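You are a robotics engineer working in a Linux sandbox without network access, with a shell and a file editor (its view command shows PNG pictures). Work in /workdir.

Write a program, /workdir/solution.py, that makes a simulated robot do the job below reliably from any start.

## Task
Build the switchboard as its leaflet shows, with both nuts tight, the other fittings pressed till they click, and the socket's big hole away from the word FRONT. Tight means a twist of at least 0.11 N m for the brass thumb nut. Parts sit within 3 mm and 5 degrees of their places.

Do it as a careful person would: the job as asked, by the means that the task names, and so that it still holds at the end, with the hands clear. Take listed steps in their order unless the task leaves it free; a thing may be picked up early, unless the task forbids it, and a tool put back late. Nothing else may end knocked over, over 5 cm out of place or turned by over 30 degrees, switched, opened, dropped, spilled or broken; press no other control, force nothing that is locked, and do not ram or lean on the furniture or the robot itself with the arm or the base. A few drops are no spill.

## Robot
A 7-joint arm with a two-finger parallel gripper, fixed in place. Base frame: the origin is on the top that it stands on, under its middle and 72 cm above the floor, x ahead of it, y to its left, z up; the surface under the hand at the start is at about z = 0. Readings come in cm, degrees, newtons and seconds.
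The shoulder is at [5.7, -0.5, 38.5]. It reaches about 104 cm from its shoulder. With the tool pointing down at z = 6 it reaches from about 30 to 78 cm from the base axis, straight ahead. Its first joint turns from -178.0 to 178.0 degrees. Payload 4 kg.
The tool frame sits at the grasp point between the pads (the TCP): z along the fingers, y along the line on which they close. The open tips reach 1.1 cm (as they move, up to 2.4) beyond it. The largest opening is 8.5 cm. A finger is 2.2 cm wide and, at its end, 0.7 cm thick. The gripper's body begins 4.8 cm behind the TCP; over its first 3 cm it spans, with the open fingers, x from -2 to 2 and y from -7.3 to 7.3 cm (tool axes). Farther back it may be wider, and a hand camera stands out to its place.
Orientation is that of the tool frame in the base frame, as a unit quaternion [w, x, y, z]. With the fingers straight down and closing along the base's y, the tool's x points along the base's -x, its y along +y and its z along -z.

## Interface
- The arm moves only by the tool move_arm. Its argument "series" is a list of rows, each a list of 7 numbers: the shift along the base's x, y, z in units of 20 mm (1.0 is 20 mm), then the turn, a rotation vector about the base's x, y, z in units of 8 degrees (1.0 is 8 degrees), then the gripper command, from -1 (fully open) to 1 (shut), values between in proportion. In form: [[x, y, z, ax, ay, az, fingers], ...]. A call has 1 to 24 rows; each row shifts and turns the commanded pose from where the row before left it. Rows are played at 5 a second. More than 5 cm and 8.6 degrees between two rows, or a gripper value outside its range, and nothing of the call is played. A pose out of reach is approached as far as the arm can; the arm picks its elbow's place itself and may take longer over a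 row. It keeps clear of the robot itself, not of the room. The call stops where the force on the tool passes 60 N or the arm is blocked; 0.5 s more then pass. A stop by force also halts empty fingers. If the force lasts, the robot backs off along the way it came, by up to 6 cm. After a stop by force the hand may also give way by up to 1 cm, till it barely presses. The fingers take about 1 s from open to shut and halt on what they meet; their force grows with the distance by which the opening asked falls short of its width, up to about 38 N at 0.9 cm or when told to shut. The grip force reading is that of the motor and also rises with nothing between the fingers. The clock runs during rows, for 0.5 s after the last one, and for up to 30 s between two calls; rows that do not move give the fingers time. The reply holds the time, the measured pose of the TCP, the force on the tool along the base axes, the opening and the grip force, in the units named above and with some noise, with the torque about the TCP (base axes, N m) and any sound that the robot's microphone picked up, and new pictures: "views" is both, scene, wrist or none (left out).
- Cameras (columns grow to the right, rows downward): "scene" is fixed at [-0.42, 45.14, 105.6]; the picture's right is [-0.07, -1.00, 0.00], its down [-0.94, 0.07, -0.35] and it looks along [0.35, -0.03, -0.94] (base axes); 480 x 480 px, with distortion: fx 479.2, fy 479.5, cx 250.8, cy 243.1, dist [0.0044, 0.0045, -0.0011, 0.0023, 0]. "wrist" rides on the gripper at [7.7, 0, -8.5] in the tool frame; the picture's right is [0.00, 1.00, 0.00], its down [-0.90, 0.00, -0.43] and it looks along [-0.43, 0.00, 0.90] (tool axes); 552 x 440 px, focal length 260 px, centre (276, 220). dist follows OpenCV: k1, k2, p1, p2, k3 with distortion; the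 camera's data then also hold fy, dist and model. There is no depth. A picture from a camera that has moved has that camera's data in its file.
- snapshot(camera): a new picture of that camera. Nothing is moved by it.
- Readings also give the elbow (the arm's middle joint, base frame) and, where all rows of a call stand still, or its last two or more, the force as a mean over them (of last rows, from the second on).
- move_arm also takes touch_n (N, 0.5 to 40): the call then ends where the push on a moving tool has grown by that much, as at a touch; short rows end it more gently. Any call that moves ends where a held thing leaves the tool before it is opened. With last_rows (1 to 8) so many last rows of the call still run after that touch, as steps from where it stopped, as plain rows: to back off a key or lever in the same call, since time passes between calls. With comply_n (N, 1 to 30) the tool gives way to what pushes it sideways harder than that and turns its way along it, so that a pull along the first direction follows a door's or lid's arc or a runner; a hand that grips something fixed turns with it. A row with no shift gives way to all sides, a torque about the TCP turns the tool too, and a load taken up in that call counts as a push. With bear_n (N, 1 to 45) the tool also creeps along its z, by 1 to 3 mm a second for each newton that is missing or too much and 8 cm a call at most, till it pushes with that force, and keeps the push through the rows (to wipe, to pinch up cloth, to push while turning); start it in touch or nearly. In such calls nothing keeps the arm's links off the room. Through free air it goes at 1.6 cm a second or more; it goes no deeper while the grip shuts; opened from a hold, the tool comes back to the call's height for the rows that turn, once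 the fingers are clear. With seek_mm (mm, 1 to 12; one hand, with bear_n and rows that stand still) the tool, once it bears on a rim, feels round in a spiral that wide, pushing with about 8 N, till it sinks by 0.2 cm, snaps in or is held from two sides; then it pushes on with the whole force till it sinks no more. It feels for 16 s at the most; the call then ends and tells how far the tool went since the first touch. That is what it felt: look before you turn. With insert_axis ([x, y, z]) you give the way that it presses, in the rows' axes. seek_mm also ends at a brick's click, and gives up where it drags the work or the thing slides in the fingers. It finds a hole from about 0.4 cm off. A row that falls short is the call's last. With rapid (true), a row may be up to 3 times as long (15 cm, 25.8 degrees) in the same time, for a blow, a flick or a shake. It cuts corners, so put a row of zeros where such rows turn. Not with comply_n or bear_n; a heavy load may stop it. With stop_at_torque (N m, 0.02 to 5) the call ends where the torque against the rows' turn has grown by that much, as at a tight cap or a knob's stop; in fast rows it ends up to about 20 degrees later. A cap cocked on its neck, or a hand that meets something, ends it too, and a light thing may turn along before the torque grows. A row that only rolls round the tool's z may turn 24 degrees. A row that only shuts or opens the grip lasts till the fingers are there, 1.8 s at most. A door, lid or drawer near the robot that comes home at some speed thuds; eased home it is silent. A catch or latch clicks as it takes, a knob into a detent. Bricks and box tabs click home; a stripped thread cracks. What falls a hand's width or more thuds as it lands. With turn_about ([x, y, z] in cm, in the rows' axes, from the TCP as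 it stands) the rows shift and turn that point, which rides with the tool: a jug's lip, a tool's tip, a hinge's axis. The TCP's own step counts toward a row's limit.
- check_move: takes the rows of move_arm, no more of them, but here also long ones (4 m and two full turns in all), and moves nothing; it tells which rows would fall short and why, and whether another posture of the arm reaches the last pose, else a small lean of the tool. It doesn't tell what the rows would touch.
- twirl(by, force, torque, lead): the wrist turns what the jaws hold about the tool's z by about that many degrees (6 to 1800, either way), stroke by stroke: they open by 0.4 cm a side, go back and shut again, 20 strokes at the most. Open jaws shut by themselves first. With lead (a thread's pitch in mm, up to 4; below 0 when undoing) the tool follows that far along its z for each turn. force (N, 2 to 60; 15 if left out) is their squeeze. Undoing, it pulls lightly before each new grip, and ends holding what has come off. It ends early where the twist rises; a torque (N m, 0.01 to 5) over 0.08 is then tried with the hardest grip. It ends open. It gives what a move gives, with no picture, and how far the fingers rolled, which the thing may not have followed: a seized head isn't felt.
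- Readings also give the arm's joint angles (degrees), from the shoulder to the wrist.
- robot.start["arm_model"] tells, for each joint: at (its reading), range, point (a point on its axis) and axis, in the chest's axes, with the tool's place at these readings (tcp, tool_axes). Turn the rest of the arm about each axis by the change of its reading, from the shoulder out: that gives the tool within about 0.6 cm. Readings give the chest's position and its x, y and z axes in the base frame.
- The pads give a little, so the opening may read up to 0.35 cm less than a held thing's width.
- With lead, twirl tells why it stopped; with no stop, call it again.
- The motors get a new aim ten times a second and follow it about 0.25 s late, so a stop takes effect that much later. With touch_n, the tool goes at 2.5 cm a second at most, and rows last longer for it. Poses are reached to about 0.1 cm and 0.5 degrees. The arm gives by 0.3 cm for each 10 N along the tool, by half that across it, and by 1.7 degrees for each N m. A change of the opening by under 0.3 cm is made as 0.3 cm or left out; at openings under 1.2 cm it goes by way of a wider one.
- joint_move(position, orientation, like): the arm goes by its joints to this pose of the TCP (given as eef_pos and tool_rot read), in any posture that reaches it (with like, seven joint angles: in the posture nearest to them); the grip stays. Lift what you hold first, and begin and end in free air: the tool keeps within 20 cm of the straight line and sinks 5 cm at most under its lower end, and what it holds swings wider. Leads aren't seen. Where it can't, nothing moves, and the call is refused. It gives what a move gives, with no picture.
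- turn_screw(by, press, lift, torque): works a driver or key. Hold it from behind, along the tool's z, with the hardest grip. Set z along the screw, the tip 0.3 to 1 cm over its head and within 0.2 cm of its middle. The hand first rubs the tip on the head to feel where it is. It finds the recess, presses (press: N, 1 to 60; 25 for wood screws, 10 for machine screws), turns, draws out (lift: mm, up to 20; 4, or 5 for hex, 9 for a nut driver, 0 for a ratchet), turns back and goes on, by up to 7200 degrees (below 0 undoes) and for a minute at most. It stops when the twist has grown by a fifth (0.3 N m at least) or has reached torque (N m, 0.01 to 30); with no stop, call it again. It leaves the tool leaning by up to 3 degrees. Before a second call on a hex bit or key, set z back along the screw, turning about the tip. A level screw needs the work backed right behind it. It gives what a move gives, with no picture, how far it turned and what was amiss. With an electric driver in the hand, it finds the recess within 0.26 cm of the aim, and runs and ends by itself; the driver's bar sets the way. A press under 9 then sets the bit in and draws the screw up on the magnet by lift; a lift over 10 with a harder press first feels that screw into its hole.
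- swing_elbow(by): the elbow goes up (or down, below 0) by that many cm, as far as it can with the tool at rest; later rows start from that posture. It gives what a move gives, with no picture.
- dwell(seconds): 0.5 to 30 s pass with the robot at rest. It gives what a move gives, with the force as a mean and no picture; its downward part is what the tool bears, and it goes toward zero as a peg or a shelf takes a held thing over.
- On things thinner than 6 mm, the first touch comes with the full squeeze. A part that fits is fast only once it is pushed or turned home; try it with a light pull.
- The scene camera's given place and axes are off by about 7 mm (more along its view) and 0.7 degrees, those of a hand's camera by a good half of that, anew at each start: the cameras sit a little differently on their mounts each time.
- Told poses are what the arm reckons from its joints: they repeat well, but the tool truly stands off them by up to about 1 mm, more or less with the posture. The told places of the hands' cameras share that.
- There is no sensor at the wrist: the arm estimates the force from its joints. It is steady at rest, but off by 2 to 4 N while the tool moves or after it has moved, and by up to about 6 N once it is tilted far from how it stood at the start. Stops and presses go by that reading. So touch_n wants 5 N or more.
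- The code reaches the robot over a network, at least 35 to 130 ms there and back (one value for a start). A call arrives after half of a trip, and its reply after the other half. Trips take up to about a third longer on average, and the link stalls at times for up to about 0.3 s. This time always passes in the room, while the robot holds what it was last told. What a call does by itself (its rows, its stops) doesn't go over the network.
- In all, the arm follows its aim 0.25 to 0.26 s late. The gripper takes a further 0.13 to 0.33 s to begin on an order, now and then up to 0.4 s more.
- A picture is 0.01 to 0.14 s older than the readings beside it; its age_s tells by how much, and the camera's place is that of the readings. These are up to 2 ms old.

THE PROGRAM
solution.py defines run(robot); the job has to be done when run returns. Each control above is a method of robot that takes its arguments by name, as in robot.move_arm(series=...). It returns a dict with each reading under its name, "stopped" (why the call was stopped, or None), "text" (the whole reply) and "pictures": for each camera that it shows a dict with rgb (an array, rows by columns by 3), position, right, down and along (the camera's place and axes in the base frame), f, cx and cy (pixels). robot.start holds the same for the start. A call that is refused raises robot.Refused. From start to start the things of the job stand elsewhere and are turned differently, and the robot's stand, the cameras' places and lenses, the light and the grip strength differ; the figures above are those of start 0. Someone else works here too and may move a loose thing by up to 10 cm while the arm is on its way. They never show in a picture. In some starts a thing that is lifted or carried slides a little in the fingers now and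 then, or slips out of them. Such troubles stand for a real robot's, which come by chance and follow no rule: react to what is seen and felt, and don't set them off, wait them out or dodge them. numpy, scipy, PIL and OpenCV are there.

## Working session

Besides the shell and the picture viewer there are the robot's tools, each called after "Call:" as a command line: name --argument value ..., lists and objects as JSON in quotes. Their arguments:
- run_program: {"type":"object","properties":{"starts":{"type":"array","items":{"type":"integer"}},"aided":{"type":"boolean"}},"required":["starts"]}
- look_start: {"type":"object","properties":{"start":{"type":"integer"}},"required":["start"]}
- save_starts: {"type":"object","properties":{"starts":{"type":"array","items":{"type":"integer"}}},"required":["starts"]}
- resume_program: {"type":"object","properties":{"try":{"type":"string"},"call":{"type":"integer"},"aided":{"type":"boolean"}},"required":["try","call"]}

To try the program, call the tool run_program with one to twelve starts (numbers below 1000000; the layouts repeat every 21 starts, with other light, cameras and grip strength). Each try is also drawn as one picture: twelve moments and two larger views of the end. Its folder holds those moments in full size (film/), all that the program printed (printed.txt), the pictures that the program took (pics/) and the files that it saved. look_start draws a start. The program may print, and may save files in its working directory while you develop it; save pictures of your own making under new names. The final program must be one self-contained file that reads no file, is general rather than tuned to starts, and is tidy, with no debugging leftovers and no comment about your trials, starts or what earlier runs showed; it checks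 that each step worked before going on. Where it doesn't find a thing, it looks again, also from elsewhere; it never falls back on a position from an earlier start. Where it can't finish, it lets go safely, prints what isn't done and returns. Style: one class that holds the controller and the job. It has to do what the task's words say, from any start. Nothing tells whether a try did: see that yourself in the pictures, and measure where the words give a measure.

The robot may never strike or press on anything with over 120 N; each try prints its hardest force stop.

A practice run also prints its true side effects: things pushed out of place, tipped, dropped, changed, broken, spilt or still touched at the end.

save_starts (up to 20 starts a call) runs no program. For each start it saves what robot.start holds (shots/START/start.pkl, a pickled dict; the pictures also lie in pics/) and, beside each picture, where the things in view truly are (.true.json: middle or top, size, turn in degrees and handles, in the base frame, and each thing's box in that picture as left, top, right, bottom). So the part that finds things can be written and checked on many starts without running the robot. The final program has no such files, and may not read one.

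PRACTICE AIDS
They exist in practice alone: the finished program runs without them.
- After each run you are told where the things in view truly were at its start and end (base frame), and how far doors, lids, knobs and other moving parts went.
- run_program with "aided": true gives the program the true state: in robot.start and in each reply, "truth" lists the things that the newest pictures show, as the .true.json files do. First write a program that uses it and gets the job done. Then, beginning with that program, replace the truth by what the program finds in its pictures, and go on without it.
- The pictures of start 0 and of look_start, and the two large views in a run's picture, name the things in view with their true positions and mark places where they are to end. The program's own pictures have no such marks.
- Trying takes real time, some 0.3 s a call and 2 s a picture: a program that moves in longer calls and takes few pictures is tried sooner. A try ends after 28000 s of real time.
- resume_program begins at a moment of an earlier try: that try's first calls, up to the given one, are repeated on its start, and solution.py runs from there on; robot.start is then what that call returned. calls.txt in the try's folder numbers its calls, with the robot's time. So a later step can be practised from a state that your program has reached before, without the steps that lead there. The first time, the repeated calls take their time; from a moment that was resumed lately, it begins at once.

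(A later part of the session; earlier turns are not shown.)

```bash
cd /workdir && sed -n 283,470p src/g_job.py
```

```text
                if back > front:
                    self.base.pose = self.base.pose @ level(0, 0, 0, 180)
                return pictures
        raise RuntimeError('the word FRONT is not in sight')

    def missing(self, kind):
        """How many parts of a kind's family are still needed but not found."""
        family = family_of(kind)
        return sum(step[0] in family for step in self.steps) - sum(part.kind in family for part in self.loose)

    def on_table(self, point):
        """Whether bare table has been seen next to a point that the arm can get to."""
        column, row = np.rint(cell_of(point)).astype(int)
        return abs(bearing(point - SHOULDER)) < 110 and self.free[0, max(row - 9, 0):row + 10, max(column - 9, 0):column + 10].sum() > 40

    def take_stock(self, pictures, centre, radius, tumbled=False):
        """Adds the missing parts that some pictures show near a place; doubtful ones are kept as hints."""
        found = [find_long(kind, pictures, self.scenery(), centre, min(radius, 60))
                 for kind in LONG[1:] if self.missing(kind) > 0]
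        kinds = [kind for kind in HANDLING if kind not in LONG and self.missing(kind) > 0]
        if kinds:
            self.update_map(pictures)
            masks = [unexplained(picture, self.scenery()) for picture in pictures]
            found += [identify(pictures, masks, self.scenery(), spot, kinds, tumbled)
                      for spot in find_spots(pictures, masks, centre, radius) if self.on_table(spot)]
        found = [part for part in found if part and not stands_at(self.blocks, part)]
        for part in found:
            part.trust -= max(norm(middle_of(part) - middle_of(self.base)) - WORK_RADIUS, 0) / 20
        for part in sorted(found, key=lambda part: -part.trust):
            if not stands_at(self.loose, part) and (part.trust > SURE or not stands_at(self.decoys, part)):
                if part.trust > LIKELY and self.missing(part.kind) > 0:
                    self.loose.append(part)
                elif part.trust > 0:
                    self.hints.append(part)
        self.update_map(pictures)

    def forget(self, part):
        self.loose = [other for other in self.loose if other is not part]

    def candidates(self, kind):
        """The loose parts that may be of a kind, likeliest and nearest first."""
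        parts = [part for part in self.loose if part.kind == kind or (part.kind in family_of(kind) and part.pose[2, 2] < .9)]
        return sorted(parts, key=lambda part: (part.kind != kind, part.pose[2, 2] < .9,
                                               norm(middle_of(part) - self.aim[:3, 3])))

    def search(self, kind):
        """Looks for a part where it was lost, then at doubtful spots, then all over the table."""
        family = family_of(kind)
        if self.missing(kind) <= 0:
            self.hints = [part for part in self.loose if part.kind in family] + self.hints
            self.loose = [part for part in self.loose if part.kind not in family]
        leads = [*filter(None, [self.lost]), *[hint for hint in self.hints if hint.kind in family][:3]]
        self.lost, self.hints = None, [hint for hint in self.hints if hint.kind not in family]
        places = [middle_of(part) * [1, 1, 0] for part in leads]
        middle, first = bearing(middle_of(self.base) - SHOULDER), [*places, self.aim[:3, 3]][0]
        sweep = [SHOULDER * [1, 1, 0] + turn(Z * azimuth) @ X * radius
                 for radius, spacing in ((24, 40), (50, 26), (75, 20))
                 for azimuth in np.arange(middle - 80, middle + 81, spacing) if abs(azimuth) < 102]
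        missing = self.missing(kind)
        for place in places + sorted(filter(self.on_table, sweep), key=lambda place: norm(place - first)):
            across = turn(Z * bearing(place - SHOULDER)) @ Y
            pictures = [self.look_from(place + 28 * Z + side * across, place) for side in (-7, 7)]
            self.follow_assembly(pictures)
            self.take_stock(pictures, place, 24, tumbled=True)
            if self.missing(kind) < missing and self.candidates(kind):
                return
        if not self.candidates(kind):
            raise RuntimeError(f'the {kind} is not in sight')

    def recognise(self, part):
        """Measures a part from close by; if it isn't there any more, looks round it and returns None."""
        pictures, others = [self.picture()], self.scenery(but=part)
        masks = [unexplained(pictures[0], others)]
        self.forget(part)
        seen = new_thing(part.kind, part.pose)
        fit_edges(pictures, [seen], ON_TABLE, others, reaches=(7, 4, 3, 2))
        appraise(pictures, masks, seen)
        if part.kind in LONG:
            seen.trust = seen.agreement + min(seen.quality, .6) - seen.crowding
        else:
            rival = identify(pictures, masks, others, middle_of(part), family_of(part.kind), bool(seen.trust < LIKELY))
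            if rival and (seen.trust < LIKELY or merit(rival) > merit(seen) * 1.03 or rival.kind != seen.kind):
                seen = rival
        if seen.trust > LIKELY - .2 * (part.kind == 'nut') or (seen.agreement > .5 and stands_at(self.decoys, seen)):
            self.loose.append(read_lens(pictures, seen))
            return seen
        self.decoys.append(part)
        missing = self.missing(part.kind)
        self.take_stock(pictures, middle_of(part), 14)
        self.lost = part if self.missing(part.kind) == missing else None
        return None

    def follow_assembly(self, pictures):
        """Measures the base and the grid anew, as they slide a little under the work; tells whether they are there."""
        roots = [root for root in (self.base, self.grid) if root]
        before = [root.pose for root in roots]
        fit_edges(pictures, roots, ASSEMBLY_SPREAD, [self.held] if self.held else [], reaches=(5, 3, 2))
        there = max(root.agreement for root in roots) > .35
        for root, old in zip(roots, before):
            new = level(*root.pose[:2, 3], RIM * (root is self.grid), bearing(root.pose[:3, 0])) if there else old
            move_thing(root, new @ inv(root.pose))
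        return there

    # ----- Taking and setting down

    def seats(self, kind, x, hold):
        """The tool's poses that put a part, held so, home."""
        carrier = self.base if kind in ('terminal', 'grid', 'nut') else self.grid
        home = carrier.pose @ level(x, 0, HANDLING[kind].seat - carrier.pose[2, 3])
        spins = ONE_WAY if kind in NARROW else HANDLING[kind].spins
        return np.array([home @ level(0, 0, 0, spin) for spin in spins]) @ inv(hold)

    def seat_costs(self, kind, seats, opening):
        way = HANDLING[kind]
        high = level(0, 0, way.hover - way.seat + 2) @ seats
        return (np.maximum(self.effort(seats), strain(high))
                + squeeze_cost(clearance(seats, opening, self.distances, []), 2))

    def plan_grasp(self, part, x):
        """The best way to take a part: so that it can be fitted, else so that it can be set down better."""
        grasps = grasps_of(part)
        tools = np.array([grasp.tool for grasp in grasps])
        holds = np.array([grasp.hold for grasp in grasps])
        starts = np.array([backed_off(tool) for tool in tools])
        costs = np.maximum(self.effort(tools), strain(starts))
        costs[(costs >= 50) | (table_room(tools, OPEN) < .6)] = np.inf
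        costs += ([grasp.pitch ** 2 / 250 + abs(grasp.skew) for grasp in grasps]
                  + norm((polar(starts) - self.whereabouts())[:, 3:], axis=1) / 30)
        onward = rest_costs(part.kind, holds, OPEN).min(1)
        for index in np.flatnonzero(costs < np.inf):
            grasp = grasps[index]
            if grasp.final:
                cost = self.seat_costs(part.kind, self.seats(part.kind, x, grasp.hold), grasp.opening).min()
                grasp.final = cost < 50
                onward[index] = cost if grasp.final else onward[index]
        costs += onward
        best = None
        for index in np.argsort(costs)[:150]:
            if costs[index] == np.inf or (best and costs[index] >= best.cost):
                break
            grasp = grasps[index]
            approach = np.array([backed_off(grasp.tool, gap) for gap in (0, 2, 4.5, STAND_OFF)])
            room = self.room(approach, grasp.opening, part).min()
            if room < .5 and (tight := self.room(approach, grasp.opening - .8, part).min()) > room + .1:
                grasp.opening, room = grasp.opening - .8, tight
            grasp.cost = costs[index] + squeeze_cost(room) + 150 * (room < -.2)
            if not best or grasp.cost < best.cost:
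                best = grasp
        return best

    def fetch(self, kind, x):
        """Ends with a part of a kind held so that it can be fitted."""
        for _ in range(24):
            if self.lost or not self.candidates(kind):
                self.search(kind)
            part = self.candidates(kind)[0]
            grasp = self.plan_grasp(part, x)
            if not grasp:
                raise RuntimeError(f'the {kind} is out of reach')
            self.opening = grasp.opening
            if not self.travel(backed_off(grasp.tool), then=[grasp.tool], look=True):
                continue
            part = self.recognise(part)
            if not any(part is other for other in self.candidates(kind)):
                continue
            grasp = self.plan_grasp(part, x)
            near = grasp and within(self.aim, backed_off(grasp.tool), 3.5, 25)
            if near and self.in_reach([backed_off(grasp.tool, 5), grasp.tool]) and self.take(part, grasp):
                if grasp.final:
                    return
                self.set_down(x)
        raise RuntimeError(f'the {kind} could not be taken')

    def take(self, part, grasp):
        """Closes the fingers on a part and lifts it; tells whether they hold what was expected."""
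        self.opening = grasp.opening
        self.move([backed_off(grasp.tool, 5)], step=2.5)
        if not self.move([grasp.tool], step=.5, touch_n=10) and not within(self.tool, grasp.tool, .3, 3):
            self.refused = np.array([*self.refused, grasp.tool])
            raise RuntimeError(f'the fingers met something on the way to the {part.kind}')
        self.set_fingers(0)
        width = self.reply['grip_width']
        across = (part.kind == 'regulator' and grasp.final and self.module_widths
                  and width > np.median(self.module_widths) + .055)
        if across or not -.4 < width - grasp.width < .25:
            part.pose = part.pose @ level(0, 0, 0, 90 * bool(across))
            self.let_go(grasp.opening)
            return False
```

```bash
cd /workdir && cat src/a_geometry.py src/b_shapes.py src/f_plan.py
```

```text
"""Builds the switchboard as its leaflet shows.

Lengths are in cm, angles in degrees, and poses are 4 x 4 matrices in the robot's base frame.
A part's frame has its origin in the middle of its underside, x along the board (to the right as
seen from FRONT), y away from FRONT and z up.
"""
from contextlib import suppress
from functools import lru_cache
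from itertools import product
from types import SimpleNamespace

import cv2
import numpy as np
from scipy.spatial.transform import Rotation

# ---------------------------------------------------------------------------------------------
# Poses

X, Y, Z = np.eye(3)
inv = np.linalg.inv
norm = np.linalg.norm


def pose(rotation=np.eye(3), position=(0, 0, 0)):
    matrix = np.eye(4)
    matrix[:3, :3], matrix[:3, 3] = rotation, position
    return matrix


def turn(vector):
    """The rotation matrix of a rotation vector."""
    return cv2.Rodrigues(np.radians(np.asarray(vector, float)))[0]


def turns(vectors):
    return Rotation.from_rotvec(vectors, degrees=True).as_matrix()


def turn_between(start, end):
    """The rotation vector, in the outer frame, that leads from one pose to another."""
    return Rotation.from_matrix(end[:3, :3] @ start[:3, :3].T).as_rotvec(degrees=True)


def level(x, y, z=0., yaw=0.):
    return pose(turn(Z * yaw), (x, y, z))


def nudge(change):
    """The pose of three shifts and a rotation vector."""
    return pose(turn(change[3:6]), change[:3])


def shifted(frame, offset):
    return pose(frame[:3, :3], frame[:3, 3] + offset)


def apply(frame, points):
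    return np.asarray(points) @ frame[:3, :3].T + frame[:3, 3]


def bearing(vector):
    return np.degrees(np.arctan2(vector[1], vector[0]))


def wrap(angle):
    return (angle + 180) % 360 - 180


# ---------------------------------------------------------------------------------------------
# The shapes of the parts: stacks of upright prisms with a colour each

WOOD, WHITE, DARK, GREY, ORANGE, RED, BRASS, BROWN, ANY = range(9)
SLOT = 2.35
FLOOR, RIM, GRID_TOP, STUD_TOP, FACE_TOP = 1.65, 5.6, 6.4, 7.4, 7.8
STUD_X = 12.4
BODY, FACE = 2.2, 3.6


def block(length, width, bottom, top, colour, x=0., y=0.):
    corners = np.array([[-1, -1], [1, -1], [1, 1], [-1, 1]]) * [length / 2, width / 2] + [x, y]
    return SimpleNamespace(outline=corners, bottom=bottom, top=top, colour=colour)


def disc(diameter, bottom, top, colour, x=0., y=0.):
    sides = 16 if diameter > 1 else 8
    angles = (np.arange(sides) + .5) * 2 * np.pi / sides
    corners = np.c_[np.cos(angles), np.sin(angles)] * diameter / 2 / np.cos(np.pi / sides) ** .7 + [x, y]
    return SimpleNamespace(outline=corners, bottom=bottom, top=top, colour=colour)


def frame_of(length, width, window_length, window_width, bottom, top, colour):
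    rail, end = (width - window_width) / 2, (length - window_length) / 2
    return ([block(end, width, bottom, top, colour, x=side * (length - end) / 2) for side in (-1, 1)]
            + [block(window_length, rail, bottom, top, colour, y=side * (width - rail) / 2) for side in (-1, 1)])


def module(length, colour=WHITE):
    return [block(length - .43, 3.99, 0, BODY, DARK), block(length, 4.48, BODY, FACE, colour)]


def inside(points, low, high):
    return ((points[:, None] > low) & (points[:, None] < high)).all(2).any(1)


def build_shape(solids):
    """The faces, short pieces of edge and bounding boxes of a list of prisms; flat ones are marks."""
    faces, pieces, low, high = [], [], [], []
    for index, solid in enumerate(solids):
        count = len(solid.outline)
        lower, upper = (np.c_[solid.outline, np.full(count, z)] for z in (solid.bottom, solid.top))
        normals = np.cross(np.roll(upper, -1, 0) - upper, Z)
        normals /= norm(normals, axis=1, keepdims=True)
        low.append(lower.min(0))
        high.append(upper.max(0))
        edges = []
        for i, j in zip(range(count), np.roll(range(count), -1)):
            if solid.top == solid.bottom:
                edges.append((upper[i], upper[j], Z, Z, False))
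                continue
            faces.append((np.array([lower[i], lower[j], upper[j], upper[i]]), normals[i], index))
            edges += [(upper[i], upper[j], Z, normals[i], False), (lower[i], lower[j], -Z, normals[i], False),
                      (lower[j], upper[j], normals[i], normals[j], count > 4)]
        faces += [(upper, Z, index)] + [(lower, -Z, index)] * (solid.top > solid.bottom)
        for start, end, first, second, smooth in edges:
            length = norm(end - start)
            cuts = np.linspace(0, 1, 1 + int(np.ceil(length / (.8 if length < 6 else 1.5))))
            along = start + (end - start) * (cuts if count > 4 else .06 + .88 * cuts)[:, None]
            pieces += [(a, b, first, second, smooth, index) for a, b in zip(along, along[1:])]
    low, high = np.array(low), np.array(high)
    start, end, first, second, smooth, owner = map(np.array, zip(*pieces))
    boxy = np.array([len(solid.outline) == 4 for solid in solids])
    covered = [inside((start + end) / 2 + .03 * way, low[boxy], high[boxy])
               for way in (first - second, second - first, first + second)]
    keep = ~(covered[0] | covered[1]) | covered[2]
    return SimpleNamespace(
        normals=np.array([face[1] for face in faces]), face_owner=np.array([face[2] for face in faces]),
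        face_start=np.cumsum([0] + [len(face[0]) for face in faces]), low=low, high=high, boxy=boxy, colours=np.array([solid.colour for solid in solids]),
        start=start[keep], end=end[keep], first=first[keep], second=second[keep], smooth=smooth[keep],
        owner=owner[keep], middle=(low.min(0) + high.max(0)) / 2, size=high.max(0) - low.min(0),
        corners=np.vstack([face[0] for face in faces]))


SOLIDS = {
    'base': [block(32, 8.4, 0, 1.2, ANY), block(21.9, 4.8, 1.2, FLOOR, WHITE),
             *frame_of(28.2, 5.6, 21.9, 4.8, 1.2, RIM, WHITE),
             *[disc(.42, RIM, STUD_TOP, ANY, x=x) for x in (-STUD_X, STUD_X)]],
    'grid': [*frame_of(28, 5.5, 9 * SLOT - .24, 4.06, 0, .8, GREY),
             *[block(.24, 4.06, 0, .8, GREY, x=(bar - 4.5) * SLOT) for bar in (1, 2, 3, 5, 6, 8)],
             *[disc(.6, .8, .8, DARK, x=x) for x in (-STUD_X, STUD_X)]],
    'cover': frame_of(28.6, 5.8, 21.26, 4.68, 0, 1.3, BROWN),
    'terminal': [block(5.4, 2.2, 0, 1.5, ORANGE),
                 *[disc(.65, 1.5, 1.5, BRASS, x, y) for x in (-1.8, 0, 1.8) for y in (-.52, .52)]],
    'nut': [disc(2.08, 0, .9, BRASS), disc(.52, .9, .9, DARK)],
    'rocker': [*module(2.23), block(1.8, 3.8, FACE, 3.83, WHITE)],
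    'indicator': [*module(2.23), block(1.33, 2.74, FACE, 3.72, RED)],
    'charger': module(2.23, DARK),
    'regulator': [*module(4.59), disc(.55, FACE, 4.7, ANY),
                  *[disc(.24, FACE, FACE, DARK, 1.87 * np.cos(a), 1.87 * np.sin(a)) for a in np.arange(8) * np.pi / 4]],
    'socket': [*module(4.59), disc(.72, FACE, FACE, DARK, 0, 1.1), *[disc(.55, FACE, FACE, DARK, x, -.7) for x in (-.95, .95)]],
    'knob': [disc(2.66, 0, 1.5, GREY)],
}
SHAPES = {kind: build_shape(solids) for kind, solids in SOLIDS.items()}
ROUND = ('nut', 'knob')
LONG = ('base', 'grid', 'cover')
NARROW = ('rocker', 'indicator', 'charger')
WIDE = ('regulator', 'socket')


def family_of(kind):
    """The kinds that look like this one unless their faces show."""
    return next((family for family in (('rocker', 'indicator'), WIDE) if kind in family), (kind,))


@lru_cache(None)
def resting(kind, tilt):
    """The pose in which a part, tilted by this rotation vector, lies on the table with its middle over the origin."""
    frame = pose(turn(tilt))
    middle = apply(frame, SHAPES[kind].middle)
    return shifted(frame, [-middle[0], -middle[1], -apply(frame, SHAPES[kind].corners)[:, 2].min()])


# ---------------------------------------------------------------------------------------------
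# The room for the hand. For each of some heights, a map tells over which cells of the table a
# camera has looked through to bare wood; above such a ray nothing stands.

CELL, MAP_CENTRE, MAP_RADIUS = .5, np.array([30., 5.]), 100
MAP_CELLS = np.dstack(np.meshgrid(*[np.arange(-MAP_RADIUS, MAP_RADIUS + CELL / 2, CELL)] * 2)) + MAP_CENTRE
HEIGHTS = np.array([0, 1, 2, 3, 4.5, 6, 8, 10, 12, 15, 18, 22, 27, 70])


def blank_map():
    """What is taken for granted: near the robot, nothing is higher than a leaflet."""
    free = np.zeros((len(HEIGHTS) - 1, *MAP_CELLS.shape[:2]), np.uint8)
    free[-1] = norm(MAP_CELLS - SHOULDER[:2], axis=2) < 60
    return free


def cell_of(points):
    return (points[..., :2] - MAP_CENTRE + MAP_RADIUS) / CELL


def carve(free, picture, things):
    """Adds to the map what a picture shows; known things count as table, as they are avoided by their shapes."""
    bare = (cv2.blur(FOREIGN[picture.tone], (3, 3)) < .5) | ~unexplained(picture, things, 3)
    _, (view,) = plan_view([picture], [bare & picture.clear], MAP_CENTRE, MAP_RADIUS, 0, CELL)
    view = cv2.medianBlur((view > .5).astype(np.uint8), 3)
    _, labels, stats, _ = cv2.connectedComponentsWithStats(cv2.erode(view, np.ones((5, 5), np.uint8)))
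    large = (stats[:, cv2.CC_STAT_AREA] > 120 / CELL ** 2)[labels] & (labels > 0)
    view &= cv2.dilate(large.astype(np.uint8), np.ones((9, 9), np.uint8))
    eye = picture.camera[:3, 3]
    for index in np.flatnonzero(HEIGHTS[:-1] < eye[2] - 5):
        scale = 1 - HEIGHTS[index] / eye[2]
        free[index:] |= cv2.warpAffine(view, np.c_[np.eye(2) * scale, cell_of(eye) * (1 - scale)], view.shape)


def clear_over_leaflet(free, base):
    """The leaflet behind the base leans away from it, so that the room in front of it grows with the height."""
    x, y, _ = apply(inv(base), np.dstack([MAP_CELLS, np.zeros(free.shape[1:])])).transpose(2, 0, 1)
    leaflet = (np.abs(x) < 42) & (y > 12) & (y < 30) & (free[-3] == 0)
    for index, height in enumerate(HEIGHTS[:-1]):
        shift = base[:2, 1] * .5 * height / CELL
        free[index:] |= cv2.warpAffine(free[0], np.c_[np.eye(2), shift], leaflet.shape) & leaflet


def distances_of(free):
    """For each cell and height, the distance to the nearest cell that may rise above that height."""
    return np.dstack([cv2.distanceTransform(layer, cv2.DIST_L2, 5) * CELL - CELL / 2 for layer in free])


def room_at(points, distances, things):
    """The distance from each point to the nearest obstacle of the map or known thing."""
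    cells = np.clip(np.rint(cell_of(points)).astype(int), 0, len(distances) - 1)
    above = np.maximum(points[..., 2:] - HEIGHTS[1:], 0).astype(np.float32)
    beside = distances[cells[..., 1], cells[..., 0]]
    room = np.sqrt((beside * beside + above * above).min(-1))
    for thing in things:
        shape = thing.shape
        near = norm(points - middle_of(thing), axis=-1) < norm(shape.size) / 2 + 8
        local = apply(inv(thing.pose), points[near])
        boxes = zip(shape.low, shape.high) if thing.kind == 'base' else [(shape.low.min(0), shape.high.max(0))]
        for low, high in boxes:
            room[near] = np.minimum(room[near], norm(local - np.clip(local, low, high), axis=1))
    return room


def part_balls(part, hold):
    """Small balls, in the tool frame, on the outline of a part that is held."""
    shape = part.shape
    spans = [np.linspace(-size / 2, size / 2, 2 + int(size / 4)) for size in shape.size]
    points = apply(hold, np.array(list(product(*spans))) + shape.middle)
    return np.c_[points, np.full(len(points), .2)]


def stand_room(points):
    """The distance from each point to the plate of the robot's stand, less the margin that the robot keeps."""
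    outside = np.maximum(STAND[0] - points, points - STAND[1])
    return norm(np.maximum(outside, 0), axis=-1) + np.minimum(outside.max(-1), 0) - 1.4


def clearance(tools, opening, distances, things, load=np.zeros((0, 4))):
    """For each pose, the least distance of the hand, its load and the forearm from anything but the table."""
    balls = np.vstack([hand_balls(opening), load])
    wrist, elbow = forearm(tools)
    points = np.hstack([carried(tools, balls[:, :3]), *[(wrist + (elbow - wrist) * k)[:, None] for k in (.2, .4, .6)]])
    radii = np.r_[balls[:, 3], 4.7, 4.7, 4.7]
    return np.minimum(room_at(points, distances, things) - radii, 3 * (stand_room(points) - radii)).min(1)


def posture_cost(joints, path, distances):
    """The cost of what the arm's joints do along a path; 50 and more means that it twists up or touches something."""
    angles, places = postures(joints, path)
    elbows = np.array([places[:, 2] + (places[:, 4] - places[:, 2]) * k for k in (0, .25, .5)])
    room = np.minimum(room_at(elbows, distances, []), elbows[..., 2]).min(0) - 6
    low, high = np.minimum(JOINT_COMFORT[0], angles[0] - 4), np.maximum(JOINT_COMFORT[1], angles[0] + 4)
    excess = np.maximum(low - angles, angles - high)
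    return (squeeze_cost(room - min(room[0] - 1, 0), 3).max() + 60 * (excess > 0).any()
            + np.maximum(excess[:, [0, 2, 4, 5, 6]] + 12, 0).max())


def squeeze_cost(room, comfort=1.5):
    """The cost of coming this near to something; 50 and more means touching it."""
    return 6 * np.maximum(comfort - room, 0) + np.maximum(-room, 0) * 60 + 50 * (room < 0)


# ---------------------------------------------------------------------------------------------
# The leaflet, and the ways to take each part

LEAFLET = [('terminal', 0), ('grid', 0), ('nut', -STUD_X), ('nut', STUD_X),
           ('rocker', -4 * SLOT), ('rocker', -3 * SLOT), ('rocker', -2 * SLOT), ('regulator', -.5 * SLOT),
           ('indicator', SLOT), ('socket', 2.5 * SLOT), ('charger', 4 * SLOT), ('cover', 0), ('knob', -.5 * SLOT)]


def handling(seat, mouth, hover, floor, spins, grips, lean=16, presser=0.):
    """How a part is fitted.

    seat, mouth, hover: the heights of its underside when home, when it meets the rim of its place and
    when it is lined up; floor: how far over its underside the finger tips have to stay; spins: the turns
    that leave it the same; grips: (closing axis, point between the pads, width), the first being the one
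    it is fitted with; lean: how far the hand may then lean; presser: the opening that presses it home.
    """
    return SimpleNamespace(**locals())


def module_handling(slots, spins, presser=0.):
    grips = [(Y, (.35, 0, 3.), 4.5), (X, (0, 0, 3.), slots * (SLOT - .05))] + [(Z, (0, 0, 1.85), 3.7)] * (presser == 0)
    return handling(GRID_TOP - BODY, GRID_TOP, 9.5, 2.45, spins, grips, presser=presser)


ONE_WAY, TWO_WAYS, ANY_WAY = (0,), (0, 180), tuple(range(0, 360, 30))
HANDLING = {
    'terminal': handling(FLOOR, FLOOR + .7, 8.2, .7, TWO_WAYS,
                         [(X, (0, 0, 1.25), 5.4), (Y, (0, 0, 1.), 2.2), (Z, (0, 0, .75), 1.5)], lean=8),
    'grid': handling(RIM, STUD_TOP, 8.6, .08, ONE_WAY, [(X, (SLOT, 0, .68), SLOT + .24), (Y, (0, 0, .68), 5.5)]),
    'nut': handling(STUD_TOP - .55, STUD_TOP, 8.5, .12, ANY_WAY, [(Y, (0, 0, .75), 2.08)]),
    **{kind: module_handling(1, TWO_WAYS) for kind in NARROW},
    'regulator': module_handling(2, TWO_WAYS, presser=2.),
    'socket': module_handling(2, ONE_WAY),
    'cover': handling(GRID_TOP, FACE_TOP, 9.8, .2, TWO_WAYS,
                      [(Y, (0, 0, 1.), 5.8), (Y, (0, 2.62, 1.), .56)], lean=8, presser=4.75),
    'knob': handling(FACE_TOP, 8.9, 10., .4, ANY_WAY, [(Y, (0, 0, 1.15), 2.8)]),
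}
PITCHES = (0, 8, -8, 16, -16, 24, -24, 33, -33, 42, -42, 50, -50, 58, -58, 66, -66)
STAND_OFF = 7.


def rests_of(kind):
    """The tilts in which a part may be set down, with the quarter turns that they lack to upright."""
    side = 87 if kind in NARROW + WIDE else 90
    lying = [((side, 0, 0), 1), ((-side, 0, 0), 1), ((0, side, 0), 1), ((0, -side, 0), 1), ((180, 0, 0), 2)]
    return [(UPRIGHT, 0)] + lying * (kind not in LONG)


def opening_for(width, skew=0):
    return min(OPEN, width + 1.6 + abs(skew) / 15)


def grasp_pose(point, closing, width, pitch, floor):
    """The tool's pose with a point between its pads and no corner of the finger tips under a floor."""
    down = closing * closing[2] - Z
    along = turn(closing * pitch) @ down / norm(down)
    across = np.cross(closing, along)
    rise, sine, cosine = max(point[2] - floor, .05), abs(across[2]), abs(along[2])
    inset = min(1.1, .5 * rise / (sine + 1e-9))
    depth = min(.8, (rise - inset * sine) / cosine)
    tips = point + along * depth + across * np.sign(across[2]) * (1.1 - inset)
    return pose(np.c_[across, closing, along], tips - along * tip_reach(width))


def grasps_of(part):
    """The ways to take a part as it lies.

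    hold is its pose in the tool frame once gripped; final tells whether it can be fitted so.
    """
    way, grasps = HANDLING[part.kind], []
    skews = (0,) if part.kind in ROUND + LONG else (0, 12, -12)
    for spin, (index, (axis, anchor, width)), sign in product(way.spins, enumerate(way.grips), (1, -1)):
        frame = part.pose @ level(0, 0, 0, spin)
        point, closing = apply(frame, anchor), frame[:3, :3] @ axis * sign
        if abs(closing[2]) > .45 or (part.kind in ROUND and sign < 0):
            continue
        lowest = max(apply(frame, part.shape.corners)[:, 2].min(), 0)
        for pitch in PITCHES:
            final = index == 0 and frame[2, 2] > .9 and abs(pitch) <= way.lean
            if final:
                tool = frame @ grasp_pose(np.array(anchor), axis * sign, width, pitch, way.floor)
            else:
                tool = grasp_pose(point, closing, width, pitch, lowest + .12)
            hold = inv(tool) @ frame
            for skew in skews[:1 if final else 3]:
                skewed = level(*point, skew) @ level(*-point) @ tool if skew else tool
                grasps.append(SimpleNamespace(tool=skewed, hold=hold, width=width, final=final, pitch=pitch, skew=skew,
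                                              opening=opening_for(width, skew)))
    return grasps


def backed_off(tool, distance=STAND_OFF):
    return shifted(tool, -distance * tool[:3, 2])


def rest_costs(kind, holds, opening):
    """For each hold and each tilt of rests_of, the cost of setting a part down so."""
    costs = []
    for tilt, quarters in rests_of(kind):
        tools = resting(kind, tilt) @ inv(holds)
        lean = np.degrees(np.arccos(np.clip(-tools[:, 2, 2], -1, 1)))
        possible = (np.abs(tools[:, 2, 1]) < .2) & (lean < 73) & (table_room(tools, opening) > .6)
        costs.append(np.where(possible, 100 * (1 + quarters) + lean ** 2 / 250, np.inf))
    return np.array(costs).T
```

```bash
cd /workdir && cat src/d_vision.py src/e_search.py
```

```text
# ---------------------------------------------------------------------------------------------
# Colours. A pixel is described by log green, log red/green and log green/blue, each less the
# table's value. Every row is one look of a material: its share, mean and spread.

LOOKS = np.array([
    (WOOD, .65, -.05, 0, 0, .2, .025, .075), (WOOD, .22, -.45, .04, .1, .25, .035, .09),
    (WOOD, .04, -1.1, .12, .15, .4, .07, .16), (WOOD, .09, .15, -.03, -.15, .15, .03, .08),
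    (WHITE, .6, .33, -.21, -.57, .24, .03, .07), (WHITE, .27, -.1, -.17, -.48, .27, .04, .08),
    (WHITE, .13, -.42, -.11, -.36, .35, .05, .11),
    (DARK, .55, -.76, -.21, -.6, .27, .04, .08), (DARK, .45, -1.4, -.06, -.3, .45, .1, .22),
    (GREY, .75, 0, -.23, -.62, .2, .03, .07), (GREY, .25, -.7, -.15, -.47, .44, .05, .11),
    (ORANGE, .65, -.1, .35, .56, .25, .06, .27), (ORANGE, .35, -.8, .55, .88, .3, .11, .28),
    (RED, .45, -1.7, 1.15, -.13, .4, .25, .2), (RED, .55, -.9, .6, -.25, .4, .25, .25),
    (BRASS, .45, -.2, .06, .72, .22, .04, .18), (BRASS, .3, -.8, .23, .88, .4, .1, .3),
    (BRASS, .17, .16, .01, .5, .2, .035, .15), (BRASS, .08, .6, -.15, 0, .15, .08, .3),
    (BRASS, .06, .72, -.22, -.55, .12, .04, .12),
    (BROWN, .75, -.42, .04, -.29, .23, .055, .11), (BROWN, .25, -1.3, .2, -.05, .42, .09, .22),
])
TONE_LOW, TONE_STEP, TONE_COUNT = np.array([-2.6, -.45, -1.]), np.array([.1, .02, .04]), np.array([38, 80, 60])


def colour_tables():
    """For each tone: the evidence for each colour against the background, and the chance that it is not the table."""
    tones = (TONE_LOW + TONE_STEP * np.indices(TONE_COUNT).reshape(3, -1).T).astype(np.float32)
    density = np.full((ANY, len(tones)), .003, np.float32)
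    for colour, share, *look in LOOKS:
        mean, spread = np.array(look[:3]), np.array(look[3:])
        density[int(colour)] += share * np.exp(-.5 * (((tones - mean) / spread) ** 2).sum(1)) / spread.prod() / 15.7
    other = .25 * density[1:].mean(0)
    background = .75 * density[WOOD] + other
    foreign = other / background
    evidence = np.clip(np.log(density / background), -2, 2) / 2
    evidence[WOOD] = -.6 * foreign
    return np.vstack([evidence, 0 * foreign]).astype(np.float32), foreign.astype(np.float32)


EVIDENCE, FOREIGN = colour_tables()


def table_tone(tones, guess=None):
    """The tone of the table's wood among a picture's pixels."""
    tones = tones[::4, ::4].reshape(-1, 3)
    if guess is None:
        warm = tones[(tones[:, 2] > .45) & (tones[:, 1] > .08) & (tones[:, 0] > 4)]
        guess = np.median(warm if len(warm) else tones, 0)
    for _ in range(3):
        near = tones[(np.abs(tones - guess) < (.6, .05, .15)).all(1)]
        if len(near) > 600:
            guess = np.array([np.percentile(near[:, 0], 60), *np.median(near[:, 1:], 0)])
    return guess


def tones_of(rgb):
    red, green, blue = cv2.split(np.log(cv2.GaussianBlur(rgb.astype(np.float32), (0, 0), .6) + 6))
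    return cv2.merge([green, red - green, green - blue])


# ---------------------------------------------------------------------------------------------
# Pictures


def develop(shot, tool, opening, lens, wood):
    """Prepares a picture of the hand's camera for measuring."""
    left, _, right = np.linalg.svd(np.array([shot['right'], shot['down'], shot['along']]).T)
    rgb = np.asarray(shot['rgb'])
    tones = tones_of(rgb)
    wood = table_tone(tones, wood)
    steps = np.clip(np.rint((tones - (wood + TONE_LOW).astype(np.float32)) / TONE_STEP.astype(np.float32)),
                    0, TONE_COUNT - 1).astype(np.int32)
    picture = SimpleNamespace(
        shot=shot, rgb=rgb, wood=wood, tool=tool, opening=opening, told=pose(left @ right, shot['position']),
        focal=shot['f'], centre=np.array([shot['cx'], shot['cy']]) - .5,
        tone=(steps[..., 0] * TONE_COUNT[1] + steps[..., 1]) * TONE_COUNT[2] + steps[..., 2])
    mount(picture, lens)
    return picture


def mount(picture, lens):
    """Corrects the camera's told place by its measured offset, and masks the fingers."""
    picture.camera = picture.told @ lens
    picture.inverse = inv(picture.camera)
    hand = np.zeros(picture.tone.shape, np.uint8)
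    for (half, outline), side in product(finger_pieces(picture.opening), (-1, 1)):
        corners = apply(picture.tool, [(x, side * y, z) for x in (-half, half) for y, z in outline])
        cv2.fillConvexPoly(hand, cv2.convexHull(subpixels(project(picture, corners))), 1, shift=4)
    hand[-16:] = 1
    picture.clear = cv2.dilate(hand, np.ones((5, 5), np.uint8)) == 0


def project(picture, points):
    local = apply(picture.inverse, points)
    return local[..., :2] / np.maximum(local[..., 2:], .5) * picture.focal + picture.centre


def scale_at(picture, point):
    """Pixels per cm at a point."""
    return picture.focal / max(apply(picture.inverse, point)[2], .5)


def sample(image, pixels, outside=0., method=cv2.INTER_LINEAR):
    """An image's values at an array of pixels with two leading axes."""
    return cv2.remap(image, pixels.astype(np.float32), None, method, borderValue=outside)


def in_view(picture, points, margin=0):
    pixels = np.rint(project(picture, points)).astype(int)
    size = np.array(picture.clear.shape[::-1])
    within = ((pixels >= margin) & (pixels < size - margin)).all(-1) & (apply(picture.inverse, points)[..., 2] > 3)
    pixels = np.clip(pixels, 0, size - 1)
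    return within & picture.clear[pixels[..., 1], pixels[..., 0]]


def subpixels(pixels):
    return np.rint(np.clip(pixels, -3e4, 3e4) * 16).astype(np.int32)


def paint(image, picture, thing, origin=(0, 0), zoom=1.):
    """Draws a thing's colour numbers into an image whose corner lies at a pixel of the picture."""
    shape = thing.shape
    eye = (picture.camera[:3, 3] - thing.pose[:3, 3]) @ thing.pose[:3, :3]
    depth = np.maximum(shape.low[:, 2] - eye[2], eye[2] - shape.high[:, 2])[shape.face_owner]
    pixels = subpixels((project(picture, apply(thing.pose, shape.corners)) - origin + .5) * zoom - .5)
    facing = ((eye - shape.corners[shape.face_start[:-1]]) * shape.normals).sum(1) > 0
    order = np.lexsort((shape.normals[:, 2], -depth))
    for face in order[facing[order]]:
        cv2.fillConvexPoly(image, pixels[shape.face_start[face]:shape.face_start[face + 1]],
                           int(shape.colours[shape.face_owner[face]]), shift=4)
    return image


def window(picture, things, margin, zoom):
    """A magnified window on some things: its corner in the picture and, for each of its pixels, the picture's pixel."""
    pixels = project(picture, np.vstack([apply(thing.pose, thing.shape.corners) for thing in things]))
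    low = np.clip(pixels.min(0) - margin, -60, 600)
    size = np.ceil((np.clip(pixels.max(0) + margin, low + 2, 620) - low) * zoom).astype(int)
    return low, np.dstack(np.meshgrid(*[(np.arange(n) + .5) / zoom - .5 for n in size])) + low


def unexplained(picture, things, margin=2):
    """The pixels that show neither the fingers nor one of these things."""
    image = np.zeros(picture.clear.shape, np.uint8)
    for thing in things:
        if (apply(picture.inverse @ thing.pose, thing.shape.corners)[:, 2] > 2).all():
            paint(image, picture, thing)
    return picture.clear & (cv2.dilate(image, np.ones((2 * margin + 1,) * 2, np.uint8)) == 0)


def new_thing(kind, frame):
    return SimpleNamespace(kind=kind, shape=SHAPES[kind], pose=frame, agreement=0., trust=0., riders=[])


def move_thing(thing, motion):
    for member in [thing, *thing.riders]:
        member.pose = motion @ member.pose


def middle_of(thing):
    return apply(thing.pose, thing.shape.middle)


# ---------------------------------------------------------------------------------------------
# Matching a part's colours to pictures


def match(pictures, masks, guesses, radius):
    """Slides each guessed thing over the table, up to a radius, to where its colours fit the pictures best.

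    All guesses lie at about one place. They come back best first.
    """
    centre = middle_of(guesses[0])
    span = np.linspace(-radius, radius, 2 * int(radius / .24) + 1)
    offsets = np.array([(x, y, 0) for x in span for y in span if np.hypot(x, y) < 1.1 * radius])
    totals = np.zeros((len(guesses), len(offsets)), np.float32)
    for picture, mask in zip(pictures, masks):
        scale = scale_at(picture, centre)
        zoom = 5 / scale
        low, lookup = window(picture, guesses[::len(guesses) // 12 + 1], .8 * scale, zoom)
        images = np.array([paint(np.zeros(lookup.shape[:2], np.uint8), picture, guess, low, zoom) for guess in guesses])
        near = np.array([cv2.dilate(image, np.ones((5, 5), np.uint8)) > 0 for image in images])
        slides = project(picture, centre + offsets) - project(picture, centre)
        for colour in range(ANY):
            chosen = (images == colour) & near
            used = chosen.any(0)
            if used.any():
                patches = sample(EVIDENCE[colour][picture.tone] * mask, lookup[used] + slides[:, None])
                totals += chosen[:, used].astype(np.float32) @ patches.T
    for guess, total in zip(guesses, totals):
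        guess.pose, guess.score = shifted(guess.pose, offsets[total.argmax()]), total.max()
    return sorted(guesses, key=lambda guess: -guess.score)


def appraise(pictures, masks, thing):
    """Rates how well a thing's colours fit the pictures.

    score: the evidence in square cm; quality: its mean over the thing; sight: the share of the
    thing in view; crowding: the share of its surroundings that is neither table nor explained.
    """
    score = area = whole = rim_score = rim_area = 0
    for picture, mask in zip(pictures, masks):
        scale = scale_at(picture, middle_of(thing))
        low, lookup = window(picture, [thing], .6 * scale, 12 / scale)
        image = paint(np.zeros(lookup.shape[:2], np.uint8), picture, thing, low, 12 / scale)
        tone = sample(picture.tone.astype(np.float32), lookup, method=cv2.INTER_NEAREST).astype(int)
        shown = sample(mask.astype(np.uint8), lookup, method=cv2.INTER_NEAREST) > 0
        rim = (cv2.dilate(image, np.ones((11, 11), np.uint8)) > 0) & (image == 0) & shown
        own = (image > 0) & (image != ANY)
        score += EVIDENCE[image[own & shown], tone[own & shown]].sum()
        area += (own & shown).sum()
        whole += own.sum()
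        rim_score += FOREIGN[tone[rim]].sum()
        rim_area += rim.sum()
    thing.score, thing.quality = (score - .6 * rim_score) / 144 / len(pictures), score / (area + 1)
    thing.sight, thing.crowding = area / (whole + 1), rim_score / (rim_area + 1)
    thing.trust = min(thing.quality, .6) + thing.agreement - thing.crowding - 2 * max(0, .6 - thing.sight)
    return thing


def brightness(picture, points):
    """The log brightness at some points; NaN at those out of view."""
    values = sample(picture.rgb, project(picture, points)[None])[0, :, 1]
    return np.where(in_view(picture, points), np.log(values + 6.), np.nan)


# ---------------------------------------------------------------------------------------------
# Fitting a part's edges to pictures


def hidden(points, eye, thing, skip=None):
    """Which points a thing's boxes hide from an eye; each point's own box may be skipped."""
    frame, shape = inv(thing.pose), thing.shape
    start = apply(frame, points)[:, None]
    ray = apply(frame, eye) - start + 1e-9
    margin = np.where(shape.boxy, .015, .08 * (shape.high - shape.low)[:, 0])[:, None] * [1, 1, 0] + [0, 0, .015]
    near, far = (shape.low + margin - start) / ray, (shape.high - margin - start) / ray
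    enter, leave = np.minimum(near, far).max(2), np.maximum(near, far).min(2)
    hit = (leave > np.maximum(enter, 0)) & (enter < 1) & (shape.high[:, 2] > shape.low[:, 2])
    if skip is not None:
        hit[np.arange(len(points)), skip] = False
    return hit.any(1)


def find_edges(picture, thing, others, reach):
    """Looks up to some pixels across each visible piece of a thing's edges for the edge in the picture.

    Returns the pieces' middles in the thing's frame, the pixels found, the directions across and weights.
    """
    shape, eye = thing.shape, picture.camera[:3, 3]
    middle = (shape.start + shape.end) / 2
    ray = apply(inv(thing.pose), eye) - middle
    first, second = (ray * shape.first).sum(1) > 0, (ray * shape.second).sum(1) > 0
    points = apply(thing.pose, middle)
    use = np.where(shape.smooth, first != second, first | second) & in_view(picture, points, 5)
    use[use] = ~hidden(points[use], eye, thing, shape.owner[use])
    for other in others:
        if other is not thing and use.any():
            use[use] = ~hidden(points[use], eye, other)
    start, end = (project(picture, apply(thing.pose, ends[use])) for ends in (shape.start, shape.end))
    if not len(start):
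        return np.zeros((0, 3)), start, start, np.zeros(0)
    along = end - start
    length = norm(along, axis=1) + 1e-9
    across = along[:, ::-1] * [-1, 1] / length[:, None]
    steps = np.arange(-reach - 1, reach + 1.01, .5)
    pixels = (start[:, None, None] + np.linspace(.1, .9, 5)[:, None, None] * along[:, None, None]
              + steps[:, None] * across[:, None, None]).reshape(-1, len(steps), 2)
    profile = sample(picture.rgb, pixels, method=cv2.INTER_CUBIC).reshape(len(start), 5, -1, 3).mean(1)
    profile = profile @ np.array([[.3, .5, .2], [1.2, -1.2, 0], [0, 1.2, -1.2]]).T * 120 / np.exp(picture.wood[0])
    slope = norm(profile[:, 2:] - profile[:, :-2], axis=2)
    steps = steps[2:-2]
    peak = (slope[:, 1:-1] >= slope[:, :-2]) & (slope[:, 1:-1] > slope[:, 2:])
    centre = project(picture, points[use])
    inner = project(picture, apply(thing.pose, (shape.low + shape.high)[shape.owner[use]] / 2)) - centre
    inward = np.sign((inner * across).sum(1))[:, None]
    beside = np.rint(centre[:, None] + (steps + 1.5 * inward)[..., None] * across[:, None]).astype(int)
    beside = np.clip(beside, 0, np.array(picture.tone.shape[::-1]) - 1)
    own = EVIDENCE[shape.colours[shape.owner[use]][:, None], picture.tone[beside[..., 1], beside[..., 0]]]
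    appeal = peak * np.sqrt(slope[:, 1:-1]) * np.exp(-(steps / reach) ** 2) * (1.6 + own)
    rows, best = np.arange(len(start)), appeal.argmax(1)
    before, top, after = (slope[rows, best + k] for k in range(3))
    offset = steps[best] + np.clip(.25 * (before - after) / np.minimum(before - 2 * top + after, -1e-6), -.5, .5)
    weight = np.clip((top - 3) / 15, 0, 1) * (appeal.max(1) > 0) * np.minimum(length / 6, 1)
    return middle[use], centre + offset[:, None] * across, across, weight


def fit_edges(pictures, things, spread, others=(), axes=np.eye(3), reaches=(4, 3, 2, 2), lens=None):
    """Moves things, each with its riders, till their edges lie on those of the pictures.

    spread: how far they are expected to be off, as shifts and turns along some axes. Given a lens,
    the camera's offset is fitted along with them, and returned.
    """
    count = 6 * len(things)
    stiffness = 1 / np.r_[np.tile(spread, len(things)), [1e-6] * 6 if lens is None else [.7] * 3 + [1.] * 3] ** 2
    moved = np.zeros(count + 6)
    members = [(index, member) for index, thing in enumerate(things) for member in [thing, *thing.riders]]
    scenery = [*others, *[member for _, member in members]]
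    for reach in reaches:
        found = [(picture, index, member, find_edges(picture, member, scenery, reach))
                 for picture in pictures for index, member in members]
        for _ in range(3):
            hessian, gradient = np.diag(stiffness), stiffness * moved
            agreeing, total = np.zeros((2, len(things)))
            for picture, index, member, (local, pixels, across, weight) in found:
                points = apply(member.pose, local)
                seen = apply(picture.inverse, points)
                miss = ((project(picture, points) - pixels) * across).sum(1)
                slope = np.c_[across, -(across * seen[:, :2]).sum(1) / seen[:, 2]] * picture.focal / seen[:, 2:]
                push = slope @ picture.camera[:3, :3].T
                jacobian = np.zeros((len(miss), count + 6))
                jacobian[:, 6 * index:6 * index + 6] = np.c_[
                    push @ axes, np.radians(np.cross(points - middle_of(things[index]), push)) @ axes]
                jacobian[:, count:] = -np.c_[slope, np.radians(np.cross(seen, slope))]
                belief = weight / (1 + (miss / max(.5, reach / 4)) ** 2)
                hessian += jacobian.T @ (jacobian * belief[:, None])
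                gradient += jacobian.T @ (belief * miss)
                agreeing[index] += (weight * (np.abs(miss) < 1)).sum()
                total[index] += np.minimum(1, weight + .3).sum()
            step = -np.linalg.solve(hessian, gradient)
            moved += step
            for index, thing in enumerate(things):
                pivot = pose(axes, middle_of(thing))
                move_thing(thing, pivot @ nudge(step[6 * index:6 * index + 6]) @ inv(pivot))
                thing.agreement = agreeing[index] / (total[index] + 1)
            if lens is not None:
                lens = lens @ nudge(step[count:])
                for picture in pictures:
                    picture.camera = picture.told @ lens
                    picture.inverse = inv(picture.camera)
    return lens

# ---------------------------------------------------------------------------------------------
# Searching the table

ON_TABLE = (1., 1., .02, .1, .1, 10.)
LIKELY, SURE = .6, .9
UPRIGHT = (0, 0, 0)
ON_SIDE = (0, 87, 0)


def plan_view(pictures, layers, centre, radius, height, cell, method=cv2.INTER_LINEAR):
    """Samples each picture's layer on a level square grid; NaN where the picture doesn't show it."""
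    span = np.arange(-radius, radius + cell / 2, cell, dtype=np.float32)
    points = np.dstack([*np.meshgrid(span + centre[0], span + centre[1]), np.full((len(span),) * 2, height)])
    return points, np.array([sample(layer.astype(np.float32), project(picture, points), np.nan, method)
                             for picture, layer in zip(pictures, layers)])


def mean_known(values):
    known = ~np.isnan(values)
    return np.where(known, values, 0).sum(0) / np.maximum(known.sum(0), 1)


def best_views(pictures, masks, point, count=3):
    """The pictures, with their masks, that show a point from nearest."""
    near = [(scale_at(picture, point) * in_view(picture, point + 2.5 * np.array([X, -X, Y, -Y, 0 * Z])).mean() ** 2
             * -(point - picture.camera[:3, 3])[2] / norm(point - picture.camera[:3, 3]) ** 2, index)
            for index, picture in enumerate(pictures)]
    near = sorted(near, reverse=True)
    chosen = [index for worth, index in near[:count] if worth > .25 * near[0][0]]
    return [pictures[index] for index in chosen], [masks[index] for index in chosen]


def find_long(kind, pictures, others, centre, radius, lift=0.):
    """Finds the base, the grid or the cover lying level at some height."""
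    shape, cell = SHAPES[kind], .5
    colour = {'base': WHITE, 'grid': GREY, 'cover': BROWN}[kind]
    solids = np.flatnonzero(shape.colours == colour)
    masks = [unexplained(picture, others) for picture in pictures]
    layers = [np.where(mask, EVIDENCE[colour][picture.tone], np.nan) for picture, mask in zip(pictures, masks)]
    points, views = plan_view(pictures, layers, centre, radius + 16, lift + shape.high[solids, 2].max(), cell)
    evidence = mean_known(views).astype(np.float32)
    span = np.arange(-32, 32.1, 1 / 3) * cell
    local = np.dstack(np.meshgrid(span, span)).reshape(-1, 2)
    own = inside(local, shape.low[solids, :2] - 1e-3, shape.high[solids, :2] + 1e-3)
    around = inside(local, shape.low[solids, :2] - 1.5, shape.high[solids, :2] + 1.5) & ~own
    pattern = (own / own.sum() - around / around.sum()).reshape(len(span), -1).astype(np.float32)
    yaws = range(0, 180, 4)
    turned = [cv2.warpAffine(pattern, cv2.getRotationMatrix2D((96, 96), -yaw, 1), pattern.shape) for yaw in yaws]
    fits = np.array([cv2.matchTemplate(evidence, cv2.blur(image, (3, 3))[::3, ::3].copy(), cv2.TM_CCORR)
                     for image in turned])
    best, points, found = fits.max(0), points[32:-32, 32:-32], []
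    while len(found) < 5 and best.max() > 0 and not any(thing.trust > SURE for thing in found):
        peak = np.unravel_index(best.argmax(), best.shape)
        best[norm(points - points[peak], axis=2) < 10] = 0
        yaw = yaws[fits[:, peak[0], peak[1]].argmax()]
        views = best_views(pictures, masks, points[peak], 4)
        if views[0]:
            thing = match(*views, [new_thing(kind, level(*points[peak][:2], lift, yaw + flip + change))
                                   for flip in (0, 180)[:1 + (kind == 'grid')] for change in (-3, -1.5, 0, 1.5, 3)], 1.2)[0]
            fit_edges(views[0], [thing], ON_TABLE, others)
            found.append(appraise(*views, thing))
    return max(found, key=lambda thing: thing.trust, default=None)


def find_spots(pictures, masks, centre, radius, lift=0.):
    """The middles of small patches that are not table in any picture and have table round them."""
    cell = .3
    layers = [np.where(mask, FOREIGN[picture.tone], np.nan) for picture, mask in zip(pictures, masks)]
    points, views = plan_view(pictures, layers, centre, radius + 6, lift + .8, cell)
    least = np.fmin.reduce(views, 0)
    solid = np.nan_to_num(least + mean_known(views)).astype(np.float32) / 2
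    distance = norm(np.indices((37, 37)) - 18, axis=0) * cell
    ring = ((distance > 4.2) & (distance < 5.4)).astype(np.float32)
    blob = cv2.GaussianBlur(solid, (0, 0), 2) + cv2.GaussianBlur(solid, (0, 0), 5)
    bare = cv2.filter2D(np.where(np.isnan(least), .5, 1 - least).astype(np.float32), -1, ring / ring.sum())
    peaks = (blob == cv2.dilate(blob, np.ones((11, 11), np.uint8))) & (blob > .5) & (bare > .5)
    return [point for point in points[peaks] if norm(point[:2] - centre[:2]) <= radius]


def poses_to_try(kind, tumbled):
    """The tilts in which a part can lie, each with the turns about the vertical that look different."""
    half, full = range(0, 180, 15), range(0, 360, 15)
    if kind in ROUND:
        return [(UPRIGHT, [0])] + [((90, 0, 0), full)] * tumbled + [((180, 0, 0), [0])] * (tumbled and kind == 'knob')
    if kind in NARROW:
        return [(ON_SIDE, full), (UPRIGHT, half)] + [((84, 0, 0), full), ((180, 0, 0), half)] * tumbled
    upright = {'terminal': half, 'regulator': range(0, 90, 15), 'socket': full}[kind]
    side = 90 if kind == 'terminal' else 85
    return [(UPRIGHT, upright)] + [((side, 0, 0), full), ((0, side, 0), full), ((180, 0, 0), half)] * tumbled


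def read_face(pictures, thing):
    """Tells an upright socket, and which way it faces, from the regulator by its three holes."""
    holes = np.array([(0, 1.1, FACE), (-.95, -.7, FACE), (.95, -.7, FACE)])
    face = np.array([(x, y, FACE) for x in np.linspace(-1.8, 1.8, 7) for y in np.linspace(-1.8, 1.8, 7)])
    turns = [thing.pose @ level(0, 0, 0, yaw) for yaw in (0, 90, 180, 270)]
    plain = [np.median(np.nan_to_num(brightness(picture, apply(thing.pose, face)), nan=5)) for picture in pictures]
    depth = [mean_known(np.array([tone - brightness(picture, apply(frame, holes))
                                  for picture, tone in zip(pictures, plain)])).min() for frame in turns]
    if max(depth) > .3:
        return new_thing('socket', turns[int(np.argmax(depth))])
    return new_thing('regulator', thing.pose)


def read_lens(pictures, thing):
    """Tells the indicator from a rocker by its red lens, if a picture shows its face."""
    if thing.kind not in family_of('rocker'):
        return thing
    lens = apply(thing.pose, [(x, y, FACE + .12) for x in (-.45, 0, .45) for y in np.linspace(-1.2, 1.2, 9)])
    redness = []
    for picture in pictures:
        ray = picture.camera[:3, 3] - lens.mean(0)
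        if ray @ thing.pose[:3, 2] > .45 * norm(ray) and in_view(picture, lens).mean() > .6:
            tones = sample(tones_of(picture.rgb), project(picture, lens[in_view(picture, lens)])[None])[0]
            redness.append(np.percentile(tones[:, 1], 85) - picture.wood[1])
    if redness:
        thing.kind = 'indicator' if max(redness) > .1 else 'rocker'
        thing.shape = SHAPES[thing.kind]
    return thing


def lettering(pictures, base, side):
    """How much darker the base's board is where the word FRONT would be on this side; NaN if out of sight."""
    strip = np.array([(x, side * y, 1.2) for x in np.linspace(-1.2, 1.2, 13) for y in (3.2, 3.45, 3.7)])
    darkness = []
    for picture in pictures:
        word, left, right = (brightness(picture, apply(base.pose, strip + X * x)).mean() for x in (0, -3, 3))
        if not hidden(apply(base.pose, strip + Z * .05), picture.camera[:3, 3], base).any():
            darkness.append(np.fmin(left, right) - word)
    return np.fmax.reduce(darkness + [np.nan])


def stands_at(things, thing):
    """Whether one of some things stands where this one does."""
    return any(norm(middle_of(thing) - middle_of(other)) < 2 for other in things)


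def merit(thing):
    return thing.score * (thing.agreement + 1)


def identify(pictures, masks, others, point, kinds, tumbled=False, lift=0.):
    """Tells which of some kinds of part lies at a point, and how; None if none does."""
    pictures, masks = best_views(pictures, masks, point)
    if not pictures:
        return None
    _, (tones,) = plan_view(pictures[:1], [np.where(masks[0], pictures[0].tone, 0)], point, 2.6, point[2], .2,
                            cv2.INTER_NEAREST)
    present = (EVIDENCE[:, np.nan_to_num(tones).astype(int)] > .4).sum((1, 2)) * .04 > .6
    guesses = [new_thing(kind, level(*point[:2], lift, yaw) @ resting(kind, tilt))
               for kind in kinds if present[SHAPES[kind].colours[int(kind in NARROW + WIDE)]]
               for tilt, yaws in poses_to_try(kind, tumbled) for yaw in yaws]
    if not guesses:
        return None
    guesses = match(pictures[:2], masks, guesses, 2.)
    if appraise(pictures, masks, guesses[0]).quality < .1 or guesses[0].crowding > .5:
        return None
    finalists = []
    for guess in guesses[:16]:
        if len(finalists) < 5 and not any(guess.kind == other.kind and norm(guess.pose[:3, 2] - other.pose[:3, 2]) < .4
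                                          for other in finalists):
            finalists.append(guess)
    for index, guess in enumerate(finalists):
        fit_edges(pictures, [guess], ON_TABLE, others, reaches=(3, 2, 2))
        if guess.kind in WIDE and guess.pose[2, 2] > .9:
            guess = finalists[index] = read_face(pictures, guess)
            fit_edges(pictures, [guess], ON_TABLE, others, reaches=(2,))
        appraise(pictures, masks, guess)
    return read_lens(pictures, max(finalists, key=merit))
```

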